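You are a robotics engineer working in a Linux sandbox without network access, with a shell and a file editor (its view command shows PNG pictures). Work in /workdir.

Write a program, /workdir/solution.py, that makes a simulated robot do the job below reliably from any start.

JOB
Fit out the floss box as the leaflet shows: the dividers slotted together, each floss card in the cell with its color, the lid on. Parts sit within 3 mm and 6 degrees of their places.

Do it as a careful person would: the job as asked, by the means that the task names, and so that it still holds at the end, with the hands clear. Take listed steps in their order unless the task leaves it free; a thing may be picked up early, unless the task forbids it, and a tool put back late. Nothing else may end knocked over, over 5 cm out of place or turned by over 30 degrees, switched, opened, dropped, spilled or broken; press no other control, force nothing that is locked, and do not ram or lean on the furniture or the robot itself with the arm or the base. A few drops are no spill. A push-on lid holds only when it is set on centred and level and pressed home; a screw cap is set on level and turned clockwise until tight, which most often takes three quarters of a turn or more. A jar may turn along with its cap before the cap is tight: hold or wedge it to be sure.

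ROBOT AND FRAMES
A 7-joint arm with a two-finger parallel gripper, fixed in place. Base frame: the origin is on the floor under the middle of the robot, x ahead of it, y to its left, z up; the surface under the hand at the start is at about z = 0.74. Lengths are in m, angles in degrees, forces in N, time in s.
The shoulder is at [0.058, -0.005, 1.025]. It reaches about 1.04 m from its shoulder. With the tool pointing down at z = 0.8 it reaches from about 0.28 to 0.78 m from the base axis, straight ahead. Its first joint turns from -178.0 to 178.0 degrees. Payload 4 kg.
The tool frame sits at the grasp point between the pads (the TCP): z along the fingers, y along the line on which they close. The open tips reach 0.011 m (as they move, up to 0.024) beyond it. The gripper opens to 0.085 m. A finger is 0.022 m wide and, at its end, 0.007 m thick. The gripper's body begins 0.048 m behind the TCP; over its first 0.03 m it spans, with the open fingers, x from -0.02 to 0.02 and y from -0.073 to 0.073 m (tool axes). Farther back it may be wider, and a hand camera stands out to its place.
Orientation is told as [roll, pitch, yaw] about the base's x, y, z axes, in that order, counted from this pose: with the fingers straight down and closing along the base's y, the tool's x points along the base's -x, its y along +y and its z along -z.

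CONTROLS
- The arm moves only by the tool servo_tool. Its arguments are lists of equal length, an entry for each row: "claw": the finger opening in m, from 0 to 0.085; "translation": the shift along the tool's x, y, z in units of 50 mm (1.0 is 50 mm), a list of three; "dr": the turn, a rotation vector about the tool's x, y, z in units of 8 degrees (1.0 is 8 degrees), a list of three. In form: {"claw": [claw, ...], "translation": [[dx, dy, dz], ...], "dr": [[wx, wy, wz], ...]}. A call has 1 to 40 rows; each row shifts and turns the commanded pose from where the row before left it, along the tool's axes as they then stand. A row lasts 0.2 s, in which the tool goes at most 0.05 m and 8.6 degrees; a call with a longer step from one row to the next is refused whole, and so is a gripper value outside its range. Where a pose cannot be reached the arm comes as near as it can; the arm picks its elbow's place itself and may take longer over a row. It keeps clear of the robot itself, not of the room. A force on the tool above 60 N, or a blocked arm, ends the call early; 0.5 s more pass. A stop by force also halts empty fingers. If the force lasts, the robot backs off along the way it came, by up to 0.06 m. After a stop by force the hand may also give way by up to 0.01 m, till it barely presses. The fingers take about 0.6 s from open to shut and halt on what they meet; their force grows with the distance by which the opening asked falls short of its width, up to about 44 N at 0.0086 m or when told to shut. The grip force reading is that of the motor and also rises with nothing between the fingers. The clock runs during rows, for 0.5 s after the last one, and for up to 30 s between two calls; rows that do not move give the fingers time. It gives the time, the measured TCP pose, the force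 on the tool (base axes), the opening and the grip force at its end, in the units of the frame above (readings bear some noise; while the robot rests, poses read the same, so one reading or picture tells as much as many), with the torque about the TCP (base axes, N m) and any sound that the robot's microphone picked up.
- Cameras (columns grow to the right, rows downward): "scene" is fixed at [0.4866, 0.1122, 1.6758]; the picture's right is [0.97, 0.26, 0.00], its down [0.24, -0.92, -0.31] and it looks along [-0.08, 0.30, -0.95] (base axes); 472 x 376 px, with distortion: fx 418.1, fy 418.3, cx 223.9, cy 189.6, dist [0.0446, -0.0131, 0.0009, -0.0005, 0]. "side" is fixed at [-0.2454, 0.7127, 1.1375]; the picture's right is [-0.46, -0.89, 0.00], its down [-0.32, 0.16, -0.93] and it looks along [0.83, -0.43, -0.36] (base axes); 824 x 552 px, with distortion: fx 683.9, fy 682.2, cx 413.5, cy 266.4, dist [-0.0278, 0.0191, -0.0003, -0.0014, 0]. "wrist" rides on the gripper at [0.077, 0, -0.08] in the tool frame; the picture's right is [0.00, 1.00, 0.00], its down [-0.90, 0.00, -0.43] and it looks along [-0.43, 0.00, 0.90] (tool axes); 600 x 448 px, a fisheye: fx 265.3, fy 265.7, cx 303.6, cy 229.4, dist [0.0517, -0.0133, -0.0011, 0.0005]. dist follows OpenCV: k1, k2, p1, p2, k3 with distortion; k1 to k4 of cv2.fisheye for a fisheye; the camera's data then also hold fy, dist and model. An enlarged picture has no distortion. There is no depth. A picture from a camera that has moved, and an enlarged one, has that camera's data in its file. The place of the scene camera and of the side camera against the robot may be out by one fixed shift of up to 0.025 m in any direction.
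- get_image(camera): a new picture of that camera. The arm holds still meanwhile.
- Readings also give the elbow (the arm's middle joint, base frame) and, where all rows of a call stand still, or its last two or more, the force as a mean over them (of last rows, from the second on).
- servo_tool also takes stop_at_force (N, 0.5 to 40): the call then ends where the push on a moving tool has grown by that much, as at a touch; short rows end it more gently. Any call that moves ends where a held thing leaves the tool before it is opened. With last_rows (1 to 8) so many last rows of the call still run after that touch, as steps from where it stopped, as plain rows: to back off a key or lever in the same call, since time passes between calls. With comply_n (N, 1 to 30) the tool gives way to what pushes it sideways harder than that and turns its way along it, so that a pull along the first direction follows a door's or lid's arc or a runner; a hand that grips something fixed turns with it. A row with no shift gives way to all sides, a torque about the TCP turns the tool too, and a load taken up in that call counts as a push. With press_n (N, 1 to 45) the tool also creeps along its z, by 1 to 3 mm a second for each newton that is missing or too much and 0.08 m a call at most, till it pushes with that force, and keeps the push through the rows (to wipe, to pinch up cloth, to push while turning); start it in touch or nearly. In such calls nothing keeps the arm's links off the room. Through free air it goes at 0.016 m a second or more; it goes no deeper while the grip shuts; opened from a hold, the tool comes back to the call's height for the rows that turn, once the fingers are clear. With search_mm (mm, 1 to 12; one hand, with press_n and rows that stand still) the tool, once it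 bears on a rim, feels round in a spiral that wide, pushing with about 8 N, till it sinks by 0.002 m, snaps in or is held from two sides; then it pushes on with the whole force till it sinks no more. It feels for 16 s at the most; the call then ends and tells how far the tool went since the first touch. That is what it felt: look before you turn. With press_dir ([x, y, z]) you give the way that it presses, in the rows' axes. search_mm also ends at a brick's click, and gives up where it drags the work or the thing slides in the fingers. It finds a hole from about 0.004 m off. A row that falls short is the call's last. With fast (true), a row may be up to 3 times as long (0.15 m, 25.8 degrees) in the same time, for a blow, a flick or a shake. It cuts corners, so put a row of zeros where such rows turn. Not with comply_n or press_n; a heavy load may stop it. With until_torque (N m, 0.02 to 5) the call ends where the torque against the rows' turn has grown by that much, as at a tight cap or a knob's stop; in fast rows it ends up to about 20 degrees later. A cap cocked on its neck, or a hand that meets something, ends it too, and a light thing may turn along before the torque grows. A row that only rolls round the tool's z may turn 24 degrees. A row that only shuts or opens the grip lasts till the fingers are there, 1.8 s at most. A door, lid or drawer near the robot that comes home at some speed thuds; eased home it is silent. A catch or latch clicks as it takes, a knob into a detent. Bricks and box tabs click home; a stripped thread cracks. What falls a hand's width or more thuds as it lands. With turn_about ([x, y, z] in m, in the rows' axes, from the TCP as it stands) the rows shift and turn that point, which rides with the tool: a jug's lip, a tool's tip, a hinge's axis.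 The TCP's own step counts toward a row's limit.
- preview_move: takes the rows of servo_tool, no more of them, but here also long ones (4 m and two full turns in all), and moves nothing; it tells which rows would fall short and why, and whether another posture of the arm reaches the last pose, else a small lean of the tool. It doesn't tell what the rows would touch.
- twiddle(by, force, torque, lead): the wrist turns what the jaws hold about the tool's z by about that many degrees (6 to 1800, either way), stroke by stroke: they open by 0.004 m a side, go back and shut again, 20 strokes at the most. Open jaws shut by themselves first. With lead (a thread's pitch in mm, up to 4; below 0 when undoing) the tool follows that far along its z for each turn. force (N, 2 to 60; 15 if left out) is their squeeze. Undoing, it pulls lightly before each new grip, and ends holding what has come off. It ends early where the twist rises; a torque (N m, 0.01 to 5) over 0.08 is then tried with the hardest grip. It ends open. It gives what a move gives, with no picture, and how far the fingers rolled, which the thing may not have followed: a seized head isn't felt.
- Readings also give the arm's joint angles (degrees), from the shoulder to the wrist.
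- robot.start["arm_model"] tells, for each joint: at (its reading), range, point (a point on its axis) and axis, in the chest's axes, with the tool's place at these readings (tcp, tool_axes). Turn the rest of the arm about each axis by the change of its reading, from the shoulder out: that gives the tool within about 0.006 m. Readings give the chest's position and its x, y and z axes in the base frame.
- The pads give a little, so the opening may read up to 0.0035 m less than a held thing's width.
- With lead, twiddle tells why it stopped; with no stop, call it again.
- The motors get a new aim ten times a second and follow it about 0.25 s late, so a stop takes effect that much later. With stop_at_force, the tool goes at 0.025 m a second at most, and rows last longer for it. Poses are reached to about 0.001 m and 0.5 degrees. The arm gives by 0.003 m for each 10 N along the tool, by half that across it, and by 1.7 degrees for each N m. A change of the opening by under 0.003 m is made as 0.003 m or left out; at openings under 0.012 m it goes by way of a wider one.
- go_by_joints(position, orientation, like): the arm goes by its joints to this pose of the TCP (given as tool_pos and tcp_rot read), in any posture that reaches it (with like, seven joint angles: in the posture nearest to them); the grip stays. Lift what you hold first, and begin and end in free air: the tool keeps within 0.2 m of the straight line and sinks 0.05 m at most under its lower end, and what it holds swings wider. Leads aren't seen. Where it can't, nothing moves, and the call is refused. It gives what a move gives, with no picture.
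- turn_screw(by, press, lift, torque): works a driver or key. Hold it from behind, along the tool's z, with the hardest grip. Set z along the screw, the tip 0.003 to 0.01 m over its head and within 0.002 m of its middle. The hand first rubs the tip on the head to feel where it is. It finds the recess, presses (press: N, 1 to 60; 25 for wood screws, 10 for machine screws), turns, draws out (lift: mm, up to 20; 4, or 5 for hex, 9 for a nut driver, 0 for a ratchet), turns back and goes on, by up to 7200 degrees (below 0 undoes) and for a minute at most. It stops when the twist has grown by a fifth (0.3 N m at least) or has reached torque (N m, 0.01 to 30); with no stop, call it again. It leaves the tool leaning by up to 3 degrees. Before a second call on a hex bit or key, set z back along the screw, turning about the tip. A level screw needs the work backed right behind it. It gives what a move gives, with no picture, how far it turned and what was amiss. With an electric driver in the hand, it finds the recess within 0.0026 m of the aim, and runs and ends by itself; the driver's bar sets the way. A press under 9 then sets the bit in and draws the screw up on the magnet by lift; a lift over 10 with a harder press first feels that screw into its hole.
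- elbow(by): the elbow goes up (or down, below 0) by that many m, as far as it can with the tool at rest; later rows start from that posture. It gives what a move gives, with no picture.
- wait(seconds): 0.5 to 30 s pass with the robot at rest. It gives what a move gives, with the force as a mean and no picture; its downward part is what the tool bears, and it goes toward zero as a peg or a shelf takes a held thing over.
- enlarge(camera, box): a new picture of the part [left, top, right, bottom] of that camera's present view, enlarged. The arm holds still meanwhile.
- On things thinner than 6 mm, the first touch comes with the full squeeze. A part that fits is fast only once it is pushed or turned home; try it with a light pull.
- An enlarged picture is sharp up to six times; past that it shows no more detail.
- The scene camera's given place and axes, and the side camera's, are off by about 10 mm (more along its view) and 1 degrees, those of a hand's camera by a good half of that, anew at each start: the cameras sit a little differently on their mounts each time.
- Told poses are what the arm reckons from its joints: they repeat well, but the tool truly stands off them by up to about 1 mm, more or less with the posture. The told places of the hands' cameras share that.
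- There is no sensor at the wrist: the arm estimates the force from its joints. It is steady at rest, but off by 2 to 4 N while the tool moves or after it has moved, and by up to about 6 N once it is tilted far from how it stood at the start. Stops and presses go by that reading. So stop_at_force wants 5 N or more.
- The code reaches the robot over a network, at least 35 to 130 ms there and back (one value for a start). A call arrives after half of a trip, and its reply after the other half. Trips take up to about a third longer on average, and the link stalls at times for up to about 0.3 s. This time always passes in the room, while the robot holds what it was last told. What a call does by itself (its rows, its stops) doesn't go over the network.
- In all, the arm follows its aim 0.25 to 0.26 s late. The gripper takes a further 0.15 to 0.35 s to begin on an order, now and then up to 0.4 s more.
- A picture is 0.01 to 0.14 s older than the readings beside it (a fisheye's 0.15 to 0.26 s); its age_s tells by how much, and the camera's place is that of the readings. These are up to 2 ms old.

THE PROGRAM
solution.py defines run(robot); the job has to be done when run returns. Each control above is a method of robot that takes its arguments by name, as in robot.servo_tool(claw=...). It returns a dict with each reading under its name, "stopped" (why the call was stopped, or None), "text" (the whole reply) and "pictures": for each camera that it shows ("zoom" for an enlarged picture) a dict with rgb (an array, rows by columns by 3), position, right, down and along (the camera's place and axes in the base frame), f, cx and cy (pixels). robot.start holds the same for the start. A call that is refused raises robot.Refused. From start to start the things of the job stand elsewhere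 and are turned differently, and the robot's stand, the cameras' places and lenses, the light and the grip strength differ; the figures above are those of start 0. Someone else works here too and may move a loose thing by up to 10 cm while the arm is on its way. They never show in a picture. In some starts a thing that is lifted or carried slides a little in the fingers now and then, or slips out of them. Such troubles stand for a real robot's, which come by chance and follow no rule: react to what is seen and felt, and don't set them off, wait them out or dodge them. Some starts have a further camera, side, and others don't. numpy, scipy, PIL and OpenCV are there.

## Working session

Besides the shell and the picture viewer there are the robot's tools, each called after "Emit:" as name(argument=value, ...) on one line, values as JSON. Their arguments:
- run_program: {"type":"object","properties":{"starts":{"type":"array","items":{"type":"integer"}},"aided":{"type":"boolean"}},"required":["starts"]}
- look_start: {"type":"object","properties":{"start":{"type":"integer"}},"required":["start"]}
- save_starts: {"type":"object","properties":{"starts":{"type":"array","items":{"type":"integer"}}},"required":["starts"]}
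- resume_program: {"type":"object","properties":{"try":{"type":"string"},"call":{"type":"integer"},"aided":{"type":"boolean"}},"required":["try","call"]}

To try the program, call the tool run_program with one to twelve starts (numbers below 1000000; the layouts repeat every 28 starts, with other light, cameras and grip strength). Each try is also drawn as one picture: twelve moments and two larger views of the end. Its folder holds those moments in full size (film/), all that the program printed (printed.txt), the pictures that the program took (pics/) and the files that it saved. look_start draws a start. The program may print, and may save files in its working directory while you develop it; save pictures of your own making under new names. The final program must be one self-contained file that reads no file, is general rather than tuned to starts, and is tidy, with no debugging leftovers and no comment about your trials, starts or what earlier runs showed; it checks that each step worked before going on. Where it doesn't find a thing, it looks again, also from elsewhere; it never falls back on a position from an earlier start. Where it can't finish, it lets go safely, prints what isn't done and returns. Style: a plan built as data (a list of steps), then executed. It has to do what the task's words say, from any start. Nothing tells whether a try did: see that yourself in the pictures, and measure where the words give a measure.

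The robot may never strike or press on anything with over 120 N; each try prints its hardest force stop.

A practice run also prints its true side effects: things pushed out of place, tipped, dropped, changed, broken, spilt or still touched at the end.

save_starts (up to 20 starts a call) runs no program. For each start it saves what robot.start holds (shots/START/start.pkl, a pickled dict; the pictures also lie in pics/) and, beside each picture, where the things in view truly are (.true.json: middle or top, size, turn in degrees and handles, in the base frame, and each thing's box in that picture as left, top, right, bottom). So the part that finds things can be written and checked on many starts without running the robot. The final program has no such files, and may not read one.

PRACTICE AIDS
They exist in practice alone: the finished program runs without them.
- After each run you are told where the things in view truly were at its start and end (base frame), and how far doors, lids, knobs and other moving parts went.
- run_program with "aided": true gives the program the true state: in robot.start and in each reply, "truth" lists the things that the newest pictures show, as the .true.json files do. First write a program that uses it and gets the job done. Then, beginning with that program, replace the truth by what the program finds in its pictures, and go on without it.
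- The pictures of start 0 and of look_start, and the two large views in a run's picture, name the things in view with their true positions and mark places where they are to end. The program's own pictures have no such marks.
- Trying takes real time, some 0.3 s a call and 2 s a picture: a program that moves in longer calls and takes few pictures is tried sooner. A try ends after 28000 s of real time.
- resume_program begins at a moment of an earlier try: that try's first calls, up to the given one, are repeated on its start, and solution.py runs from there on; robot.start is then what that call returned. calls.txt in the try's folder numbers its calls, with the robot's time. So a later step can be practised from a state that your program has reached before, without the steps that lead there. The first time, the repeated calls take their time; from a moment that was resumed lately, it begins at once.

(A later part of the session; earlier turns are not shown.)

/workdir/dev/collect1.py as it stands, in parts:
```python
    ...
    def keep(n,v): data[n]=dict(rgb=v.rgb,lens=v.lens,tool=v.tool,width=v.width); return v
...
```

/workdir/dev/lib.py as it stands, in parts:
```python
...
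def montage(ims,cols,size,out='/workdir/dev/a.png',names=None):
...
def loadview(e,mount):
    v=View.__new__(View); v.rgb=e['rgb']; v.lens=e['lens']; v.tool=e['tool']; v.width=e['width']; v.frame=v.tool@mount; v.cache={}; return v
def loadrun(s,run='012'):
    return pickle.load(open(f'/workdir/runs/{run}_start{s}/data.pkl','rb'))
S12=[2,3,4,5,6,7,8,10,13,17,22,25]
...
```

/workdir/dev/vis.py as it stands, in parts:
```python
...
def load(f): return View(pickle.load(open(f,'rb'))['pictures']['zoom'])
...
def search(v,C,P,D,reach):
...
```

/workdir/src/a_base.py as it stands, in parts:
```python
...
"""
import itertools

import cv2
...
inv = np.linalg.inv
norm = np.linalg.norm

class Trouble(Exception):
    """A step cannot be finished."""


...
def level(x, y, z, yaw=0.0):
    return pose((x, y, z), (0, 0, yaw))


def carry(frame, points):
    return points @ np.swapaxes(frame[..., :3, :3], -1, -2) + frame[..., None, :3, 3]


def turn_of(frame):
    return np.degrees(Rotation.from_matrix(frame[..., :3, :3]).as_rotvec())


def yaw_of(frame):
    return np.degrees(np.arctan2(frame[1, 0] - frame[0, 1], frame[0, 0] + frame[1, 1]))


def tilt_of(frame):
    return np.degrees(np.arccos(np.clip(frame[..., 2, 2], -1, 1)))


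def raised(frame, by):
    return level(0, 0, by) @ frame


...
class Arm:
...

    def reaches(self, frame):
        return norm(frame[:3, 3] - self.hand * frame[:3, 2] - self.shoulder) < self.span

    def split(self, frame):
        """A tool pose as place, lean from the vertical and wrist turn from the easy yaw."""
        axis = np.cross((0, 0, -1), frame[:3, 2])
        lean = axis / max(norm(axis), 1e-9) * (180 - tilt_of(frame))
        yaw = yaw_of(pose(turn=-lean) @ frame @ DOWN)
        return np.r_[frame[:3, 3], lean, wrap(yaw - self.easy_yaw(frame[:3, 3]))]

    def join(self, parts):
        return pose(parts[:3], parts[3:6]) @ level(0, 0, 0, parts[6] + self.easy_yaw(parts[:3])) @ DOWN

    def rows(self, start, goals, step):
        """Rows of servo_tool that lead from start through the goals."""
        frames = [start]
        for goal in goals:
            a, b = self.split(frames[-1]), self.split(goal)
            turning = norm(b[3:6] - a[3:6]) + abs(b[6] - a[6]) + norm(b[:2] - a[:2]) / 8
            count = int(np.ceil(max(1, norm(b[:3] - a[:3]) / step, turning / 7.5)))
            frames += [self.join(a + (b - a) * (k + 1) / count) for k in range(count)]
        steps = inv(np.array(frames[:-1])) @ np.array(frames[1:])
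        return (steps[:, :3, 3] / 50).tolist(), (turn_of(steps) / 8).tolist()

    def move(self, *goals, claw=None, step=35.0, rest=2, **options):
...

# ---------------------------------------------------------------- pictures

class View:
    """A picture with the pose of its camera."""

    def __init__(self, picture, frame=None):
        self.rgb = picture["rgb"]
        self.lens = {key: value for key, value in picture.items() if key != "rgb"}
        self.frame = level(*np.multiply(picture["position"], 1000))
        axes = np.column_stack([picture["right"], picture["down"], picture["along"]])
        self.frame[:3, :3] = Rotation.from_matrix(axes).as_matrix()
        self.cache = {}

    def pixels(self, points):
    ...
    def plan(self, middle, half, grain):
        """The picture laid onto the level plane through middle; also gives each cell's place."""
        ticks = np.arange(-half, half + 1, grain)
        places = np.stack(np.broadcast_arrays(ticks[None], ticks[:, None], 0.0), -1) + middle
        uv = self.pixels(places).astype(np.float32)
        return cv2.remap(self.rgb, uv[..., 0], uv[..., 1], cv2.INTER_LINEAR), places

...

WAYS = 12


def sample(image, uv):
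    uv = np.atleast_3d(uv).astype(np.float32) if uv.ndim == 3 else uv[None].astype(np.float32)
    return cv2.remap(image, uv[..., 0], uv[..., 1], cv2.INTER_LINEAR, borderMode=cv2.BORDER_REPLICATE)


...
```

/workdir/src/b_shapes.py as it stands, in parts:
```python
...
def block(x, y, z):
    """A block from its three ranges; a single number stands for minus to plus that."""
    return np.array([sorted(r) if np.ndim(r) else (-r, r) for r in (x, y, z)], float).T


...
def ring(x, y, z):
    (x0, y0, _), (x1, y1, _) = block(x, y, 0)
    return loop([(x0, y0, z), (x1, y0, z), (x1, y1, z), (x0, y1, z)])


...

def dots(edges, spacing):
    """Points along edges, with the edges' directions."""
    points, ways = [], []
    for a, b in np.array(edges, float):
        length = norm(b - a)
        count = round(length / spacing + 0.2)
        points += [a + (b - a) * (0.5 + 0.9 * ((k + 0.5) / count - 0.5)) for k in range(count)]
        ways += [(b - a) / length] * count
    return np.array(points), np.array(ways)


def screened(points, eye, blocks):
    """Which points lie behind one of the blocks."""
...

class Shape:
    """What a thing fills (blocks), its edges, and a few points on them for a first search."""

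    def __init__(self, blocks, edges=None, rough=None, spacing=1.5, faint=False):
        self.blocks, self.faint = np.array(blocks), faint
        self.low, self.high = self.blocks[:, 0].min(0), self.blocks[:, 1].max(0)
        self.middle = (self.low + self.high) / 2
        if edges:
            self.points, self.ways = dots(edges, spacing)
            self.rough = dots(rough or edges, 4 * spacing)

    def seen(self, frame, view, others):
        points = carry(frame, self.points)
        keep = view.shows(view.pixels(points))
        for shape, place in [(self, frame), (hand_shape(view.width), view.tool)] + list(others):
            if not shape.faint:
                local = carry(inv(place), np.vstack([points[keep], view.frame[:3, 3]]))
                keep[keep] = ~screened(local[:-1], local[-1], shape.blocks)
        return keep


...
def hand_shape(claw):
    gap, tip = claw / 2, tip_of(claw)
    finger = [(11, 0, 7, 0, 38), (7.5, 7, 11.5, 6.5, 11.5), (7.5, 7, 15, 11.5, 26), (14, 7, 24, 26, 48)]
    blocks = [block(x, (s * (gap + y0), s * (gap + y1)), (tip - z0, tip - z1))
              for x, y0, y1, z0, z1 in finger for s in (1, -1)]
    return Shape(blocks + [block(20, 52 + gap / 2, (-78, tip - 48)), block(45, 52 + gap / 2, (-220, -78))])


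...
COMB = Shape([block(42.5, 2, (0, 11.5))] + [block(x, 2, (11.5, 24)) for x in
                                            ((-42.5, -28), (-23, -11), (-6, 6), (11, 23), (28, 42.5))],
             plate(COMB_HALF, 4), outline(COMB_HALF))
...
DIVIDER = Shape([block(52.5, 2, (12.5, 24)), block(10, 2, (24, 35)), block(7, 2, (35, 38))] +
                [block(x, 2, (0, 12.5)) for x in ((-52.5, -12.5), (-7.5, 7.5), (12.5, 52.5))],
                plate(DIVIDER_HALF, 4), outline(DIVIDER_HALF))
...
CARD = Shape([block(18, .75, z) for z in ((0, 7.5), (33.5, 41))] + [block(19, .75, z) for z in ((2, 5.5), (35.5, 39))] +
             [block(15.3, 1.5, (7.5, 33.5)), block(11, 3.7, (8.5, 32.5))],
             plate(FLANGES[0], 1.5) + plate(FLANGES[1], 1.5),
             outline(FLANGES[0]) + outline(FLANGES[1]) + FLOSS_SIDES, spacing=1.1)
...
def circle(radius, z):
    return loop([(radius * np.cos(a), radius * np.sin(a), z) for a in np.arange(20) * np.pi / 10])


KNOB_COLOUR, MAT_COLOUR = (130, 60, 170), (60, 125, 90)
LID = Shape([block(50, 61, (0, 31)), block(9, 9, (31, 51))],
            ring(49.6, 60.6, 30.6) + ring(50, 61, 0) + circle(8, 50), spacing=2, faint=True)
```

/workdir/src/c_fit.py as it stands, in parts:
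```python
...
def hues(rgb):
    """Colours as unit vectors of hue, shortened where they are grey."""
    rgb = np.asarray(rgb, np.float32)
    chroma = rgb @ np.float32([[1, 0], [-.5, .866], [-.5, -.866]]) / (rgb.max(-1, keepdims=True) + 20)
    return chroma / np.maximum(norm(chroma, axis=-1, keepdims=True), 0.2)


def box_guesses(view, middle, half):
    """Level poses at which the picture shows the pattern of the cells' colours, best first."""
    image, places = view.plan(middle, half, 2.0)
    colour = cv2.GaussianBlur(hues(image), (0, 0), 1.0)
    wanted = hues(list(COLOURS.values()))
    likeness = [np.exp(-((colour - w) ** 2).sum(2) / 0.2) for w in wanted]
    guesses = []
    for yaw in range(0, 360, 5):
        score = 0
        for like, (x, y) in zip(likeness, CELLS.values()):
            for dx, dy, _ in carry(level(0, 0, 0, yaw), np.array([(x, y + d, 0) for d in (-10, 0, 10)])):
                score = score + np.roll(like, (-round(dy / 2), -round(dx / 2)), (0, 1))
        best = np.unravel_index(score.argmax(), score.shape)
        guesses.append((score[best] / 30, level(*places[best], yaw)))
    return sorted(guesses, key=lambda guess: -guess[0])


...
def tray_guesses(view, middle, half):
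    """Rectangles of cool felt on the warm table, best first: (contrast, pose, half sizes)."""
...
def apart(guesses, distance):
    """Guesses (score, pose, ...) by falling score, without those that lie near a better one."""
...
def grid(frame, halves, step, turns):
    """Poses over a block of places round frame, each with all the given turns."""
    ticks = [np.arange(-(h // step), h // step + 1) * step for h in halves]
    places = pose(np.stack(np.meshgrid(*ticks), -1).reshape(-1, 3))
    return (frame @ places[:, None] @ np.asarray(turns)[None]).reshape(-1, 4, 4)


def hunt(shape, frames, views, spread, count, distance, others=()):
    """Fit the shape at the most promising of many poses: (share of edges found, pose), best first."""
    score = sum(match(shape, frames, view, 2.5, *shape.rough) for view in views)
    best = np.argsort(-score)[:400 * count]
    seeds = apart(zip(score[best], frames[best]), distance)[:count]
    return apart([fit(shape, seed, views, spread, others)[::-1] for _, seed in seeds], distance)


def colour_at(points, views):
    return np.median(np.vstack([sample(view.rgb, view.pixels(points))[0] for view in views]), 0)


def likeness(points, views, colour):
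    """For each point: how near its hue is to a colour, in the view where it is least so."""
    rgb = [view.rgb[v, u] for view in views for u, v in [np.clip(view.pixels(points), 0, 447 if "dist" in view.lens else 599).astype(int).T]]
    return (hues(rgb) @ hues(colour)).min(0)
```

```bash
cd /workdir && python - <<'EOF'
import re
p='src/a_base.py'; s=open(p).read()
s=s.replace('''class Trouble(Exception):
    """A step cannot be finished."""
''','''class Trouble(Exception):
    """Something did not go as intended."""
''')
s=s.replace('''    def rows(self, start, goals, step):
        """Rows of servo_tool that lead from start through the goals."""
        frames = [start]
        for goal in goals:
            a, b = self.split(frames[-1]), self.split(goal)
            turning = norm(b[3:6] - a[3:6]) + abs(b[6] - a[6]) + norm(b[:2] - a[:2]) / 8
            count = int(np.ceil(max(1, norm(b[:3] - a[:3]) / step, turning / 7.5)))
            frames += [self.join(a + (b - a) * (k + 1) / count) for k in range(count)]
        steps = inv(np.array(frames[:-1])) @ np.array(frames[1:])
        return (steps[:, :3, 3] / 50).tolist(), (turn_of(steps) / 8).tolist()
''','''    def between(self, start, goal, step):
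        """The poses after start on the straight way to the goal."""
        a, b = self.split(start), self.split(goal)
        turning = norm(b[3:6] - a[3:6]) + abs(b[6] - a[6]) + norm(b[:2] - a[:2]) / 8
        count = int(np.ceil(max(1, norm(b[:3] - a[:3]) / step, turning / min(7.5, 1.5 * step))))
        return [self.join(a + (b - a) * (k + 1) / count) for k in range(count)]

    def rows(self, start, goals, step):
        frames = [start]
        for goal in goals:
            frames += self.between(frames[-1], goal, step)
        steps = inv(np.array(frames[:-1])) @ np.array(frames[1:])
        return (steps[:, :3, 3] / 50).tolist(), (turn_of(steps) / 8).tolist()
''')
s=s.replace('''    def reaches(self, frame):
''','''    def twist(self, frame):
        return abs(self.split(frame)[6])

    def reaches(self, frame):
''')
s=s.replace("def __init__(self, picture, frame=None):","def __init__(self, picture):")
s=s.replace('''    uv = np.atleast_3d(uv).astype(np.float32) if uv.ndim == 3 else uv[None].astype(np.float32)
''','''    uv = (uv if uv.ndim == 3 else uv[None]).astype(np.float32)
''')
s=s.replace('''

WAYS = 12

''','''
''').replace('''# ---------------------------------------------------------------- pictures

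''','''# ---------------------------------------------------------------- pictures

WAYS = 12


''')
open(p,'w').write(s)

p='src/b_shapes.py'; s=open(p).read()
s=s.replace("        count = round(length / spacing + 0.2)\n","        count = max(round(length / spacing + 0.2), least)\n").replace("def dots(edges, spacing):","def dots(edges, spacing, least=0):")
s=s.replace('''class Shape:
    """What a thing fills (blocks), its edges, and a few points on them for a first search."""

    def __init__(self, blocks, edges=None, rough=None, spacing=1.5, faint=False):
''','''def surface(blocks, spacing=2.0):
    points = []
    for low, high in blocks:
        ticks = [np.linspace(a, b, 2 + int((b - a) / spacing)) for a, b in zip(low, high)]
        cells = np.stack(np.meshgrid(*ticks), -1).reshape(-1, 3)
        points.append(cells[((cells == low) | (cells == high)).any(1)])
    return np.vstack(points)


class Shape:
    """What a thing fills (blocks), its edges, and a few points on them for a first search."""

    def __init__(self, blocks, edges=None, rough=None, spacing=1.5, faint=False):
''')
s=s.replace('''            self.points, self.ways = dots(edges, spacing)
            self.rough = dots(rough or edges, 4 * spacing)
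''','''            self.points, self.ways = dots(edges, spacing, 2)
            self.rough = dots(rough or edges, 4 * spacing)

    @functools.cached_property
    def skin(self):
        return surface(self.blocks)

    @functools.cached_property
    def corners(self):
        return surface(self.blocks, 25)

    def room(self, frame, points):
        """How far the nearest of the points stays outside."""
        points = carry(inv(frame), points)
        points = points[((points > self.low - 5) & (points < self.high + 5)).all(1)][:, None]
        return np.maximum(self.blocks[:, 0] - points, points - self.blocks[:, 1]).max(2).min(initial=5)
''')
s=s.replace('''        for shape, place in [(self, frame), (hand_shape(view.width), view.tool)] + list(others):
            if not shape.faint:
                local = carry(inv(place), np.vstack([points[keep], view.frame[:3, 3]]))
                keep[keep] = ~screened(local[:-1], local[-1], shape.blocks)
''','''        for shape, place in [(self, frame), (hand_shape(view.width), view.tool), *others]:
            local = carry(inv(place), np.vstack([points[keep], view.frame[:3, 3]]))
            keep[keep] = ~screened(local[:-1], local[-1], shape.blocks)
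''')
s=s.replace('''LID = Shape([block(50, 61, (0, 31)), block(9, 9, (31, 51))],
            ring(49.6, 60.6, 30.6) + ring(50, 61, 0) + circle(8, 50), spacing=2, faint=True)''','''LID = Shape([block(49.5, 60.5, (0, 33))] + [block(x, y, (33, 52.5)) for x, y in ((8.8, 3), (6.6, 6.6), (3, 8.8))],
            ring(49.5, 60.5, 33) + ring(49.8, 60.8, 0) + circle(9.4, 52.5) + circle(9.5, 33.5), spacing=2, faint=True)
LID_SEAT = level(0, 0, 14)
RAILS = {shape: Shape([block(length, (side * gap, side * (gap + 5)), (0, 5.5)) for side in (1, -1)],
                      ring(length, (gap, gap + 5), 5.5) + ring(length, (-gap, -gap - 5), 5.5))
         for shape, length, gap in ((COMB, 31, 2.3), (DIVIDER, 39.5, 2.3), (CARD, 19, 1.1))}
TABLE, FELT_OVER_FLOOR, MAT_UNDER_FLOOR = 740, 1.6, 5.2''')
open(p,'w').write(s)
p='src/a_base.py'; s=open(p).read()
s=s.replace("import itertools\n","import functools\nimport itertools\n"); open(p,'w').write(s)

p='src/c_fit.py'; s=open(p).read()
s=s[:s.index('def likeness(points')]
s=s.replace('''def box_guesses(''','''def blob(views, middle, half, grain, colour, width):
    """The place on the level plane through middle where all views show most of a hue, and how much."""
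    plans = [view.plan(middle, half, grain) for view in views]
    score = np.min([cv2.GaussianBlur(np.float32(hues(image) @ hues(colour) > 0.88), (0, 0), width / grain)
                    for image, _ in plans], 0)
    best = np.unravel_index(score.argmax(), score.shape)
    return score[best], level(*plans[0][1][best])


def box_guesses(''')
s+='''def shade(rgb):
    """A colour as hue with strength, and brightness: nearby values look alike."""
    rgb = np.asarray(rgb, float)
    return np.r_[rgb @ [[1, 0], [-.5, .866], [-.5, -.866]] / rgb.max(), 0.35 * np.log(rgb.max())]


def floss_colour(frame, views):
    colours = []
    for view in views:
        side = np.sign((inv(frame) @ view.frame)[1, 3])
        points = np.array([(x, 3.3 * side, z) for x in range(-8, 9, 4) for z in range(14, 27, 4)])
        colours.append((abs((inv(frame) @ view.frame)[1, 3]), colour_at(carry(frame, points), [view]).tolist()))
    return np.array(max(colours)[1])
'''
open(p,'w').write(s)
EOF
cat > dev/t12.py <<'EOF'
exec(open('/workdir/dev/lib.py').read())
cal=pickle.load(open('dev/cal.pkl','rb'))
for s in S12:
    if s==3: continue
    d=loadrun(s); M,Bx=cal[s]; z=Bx[2,3]+1.6
    v=loadview(d['over'],M); g=tray_guesses(v,Bx[:3,3]+[0,0,1.6],440)
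    for _,T,h in g[:2]:
        n='c' if T[1,3]>Bx[1,3] else 'd'; V=[loadview(d[n+k],M) for k in '01']
        F=grid(T,(*h,0),2.5,[level(0,0,0,0),level(0,0,0,90)]); o=[]
        for sh,name,cnt in((CARD,'floss card',10),(COMB,'comb strip',2),(DIVIDER,'tab divider',4)):
            if n=='c' and sh is COMB: continue
            r=apart(hunt(sh,F,V,(3,3,1,0,0,3),cnt+6,12),30)[:cnt+2 if (n=='c')==(sh is CARD) else 2]
            tr=np.array([x['centre'][:2] for x in d['truth'] if x['name']==name])*1000
            o.append(name[-4:]+' '+' '.join(f"{q*100:.0f}"+("*" if e<4 else '') for q,P in r for e in [norm(tr-P[:2,3],axis=1).min()]))
        if n=='d':
            sc,K=blob(V,T[:3,3]+[0,0,45],170,2,KNOB_COLOUR,6); o.append(f'knob {sc:.2f} {norm(K[:2,3]-d["L"][:2]):.0f}')
            V=[loadview(d['l'+k],M) for k in '012']
            r=hunt(LID,grid(raised(K,-45),(4,4,0),2,[level(0,0,0,y) for y in range(0,180,3)]),V,(3,3,1,1,1,3),1,10); o.append(f'{r[0][0]:.2f} {r[0][1][:3,3].round(1)} {yaw_of(r[0][1]):.1f} {tilt_of(r[0][1]):.1f}')
        print(s,n,' | '.join(o))
EOF
time python dev/t12.py
```

```text
2 d card 51 50 | trip 81* 72 63* | ider 94* 83* 79* 73* 65 | knob 0.81 9 | 0.70 [749.8 301.7 749.8] 44.3 0.7
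2 c card 84* 83* 79* 79 73* 72* 68* 63* 59* 50* 40 | ider 60 59
4 c card 91* 90* 85* 80* 77* 77* 77* 72* 71* 66 64 | ider 58 56
4 d card 54 54 | trip 83* 76 75* | ider 97* 89* 85* 84* 64 51 | knob 0.82 10 | 0.55 [670.3 384.4 749.9] 123.8 0.3
5 d card 60 56 | trip 82* 72 69* 50 | ider 95* 80* 79* 77* 62 55 | knob 0.86 14 | 0.64 [806.9 199.2 749.9] 139.0 0.2
5 c card 89* 88* 86* 81* 75* 73* 70* 70* 69* 65 57 | ider 60 58
6 d card 59 56 | trip 81* 74* 71 | ider 94* 86* 86* 80* 64 49 | knob 0.82 8 | 0.59 [754.7 308.2 750.6] 106.3 0.8
6 c card 85* 82* 82* 79* 75 75* 75* 73* 72* 71* | ider 52 44
7 d card 62 60 | trip 81* 78* 68 | ider 89* 83* 78* 76* 65 | knob 0.85 11 | 0.66 [706.  250.8 749.6] 45.3 1.0
7 c card 72* 70* 70* 69* 65* 65* 64* 63 63* 61* 60 51 | ider 59 58
8 c card 89* 87* 79* 76* 76* 75* 72* 66* 64* 61 38 | ider 55 45
8 d card 61 59 | trip 84* 71* 66 | ider 90* 85* 85* 74* 65 48 | knob 0.79 6 | 0.60 [677.5 362.5 749.6] 145.2 1.0
10 d card 56 56 | trip 83* 73 72* | ider 96* 84* 77* 73* 56 55 | knob 0.80 11 | 0.63 [708.1 211.1 750.3] 23.1 0.6
10 c card 86* 85* 85* 82 78* 77* 75* 73* 72* 71* | ider 54 44
13 d card 63 63 | trip 85* 76* 75 49 | ider 93* 87* 83* 78* 73 | knob 0.85 10 | 0.62 [760.7 322.  749.8] 132.4 0.7
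13 c card 84* 81* 80* 79* 79* 78* 78* 71 67* 67* | ider 59 57
17 c card 86* 84* 80* 78* 76* 76* 75* 75* 73 70* 61 49 | ider 50 48
17 d card 59 56 | trip 87* 76 70* | ider 97* 82* 81* 75* 67 | knob 0.85 3 | 0.70 [712.1 274.9 750.1] 170.9 0.7
22 d card 64 63 | trip 84* 73* 71 | ider 95* 90* 83* 82* 66 | knob 0.80 6 | 0.62 [700.4 358.3 750.5] 25.5 0.9
22 c card 84* 78* 78* 77* 73* 73* 71* 67* 66 61* 54 | ider 59 59
25 c card 85* 80* 78* 77* 75* 74* 74 74* 73* 71* | ider 47 45
25 d card 63 58 | trip 83* 72 70* | ider 94* 85* 84* 79* 67 | knob 0.82 16 | 0.62 [667.7 405.5 750.5] 129.3 0.4
real	2m3.199s
user	2m1.956s
sys	0m3.271s
```

```bash
cd /workdir && cat > dev/t13.py <<'EOF'
exec(open('/workdir/dev/lib.py').read())
cal=pickle.load(open('dev/cal.pkl','rb')); ims=[]
for s in (7,4):
    d=loadrun(s); M,Bx=cal[s]; z=Bx[2,3]+1.6
    v=loadview(d['over'],M); g=tray_guesses(v,Bx[:3,3]+[0,0,1.6],440)
    for _,T,h in g[:2]:
        if T[1,3]<Bx[1,3]: continue
        V=[loadview(d['c'+k],M) for k in '01']
        F=grid(T,(*h,0),2.5,[level(0,0,0,0),level(0,0,0,90)]); o=[]
        r=apart(hunt(CARD,F,V,(3,3,1,0,0,3),16,12),30)
        for v in V:
            im=v.rgb.copy()
            for q,P in r: 
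                u=v.pixels(carry(P,np.array([[19,0,41.],[-19,0,41],[-19,0,0],[19,0,0]]))).astype(np.int32); cv2.polylines(im,[u],True,(255,0,255),1); cv2.putText(im,f'{q*100:.0f}',tuple(u[0]),0,.5,(255,255,0))
            ims.append(im)
montage(ims,2,650)
EOF
python dev/t13.py
```

```text
(no output)
```

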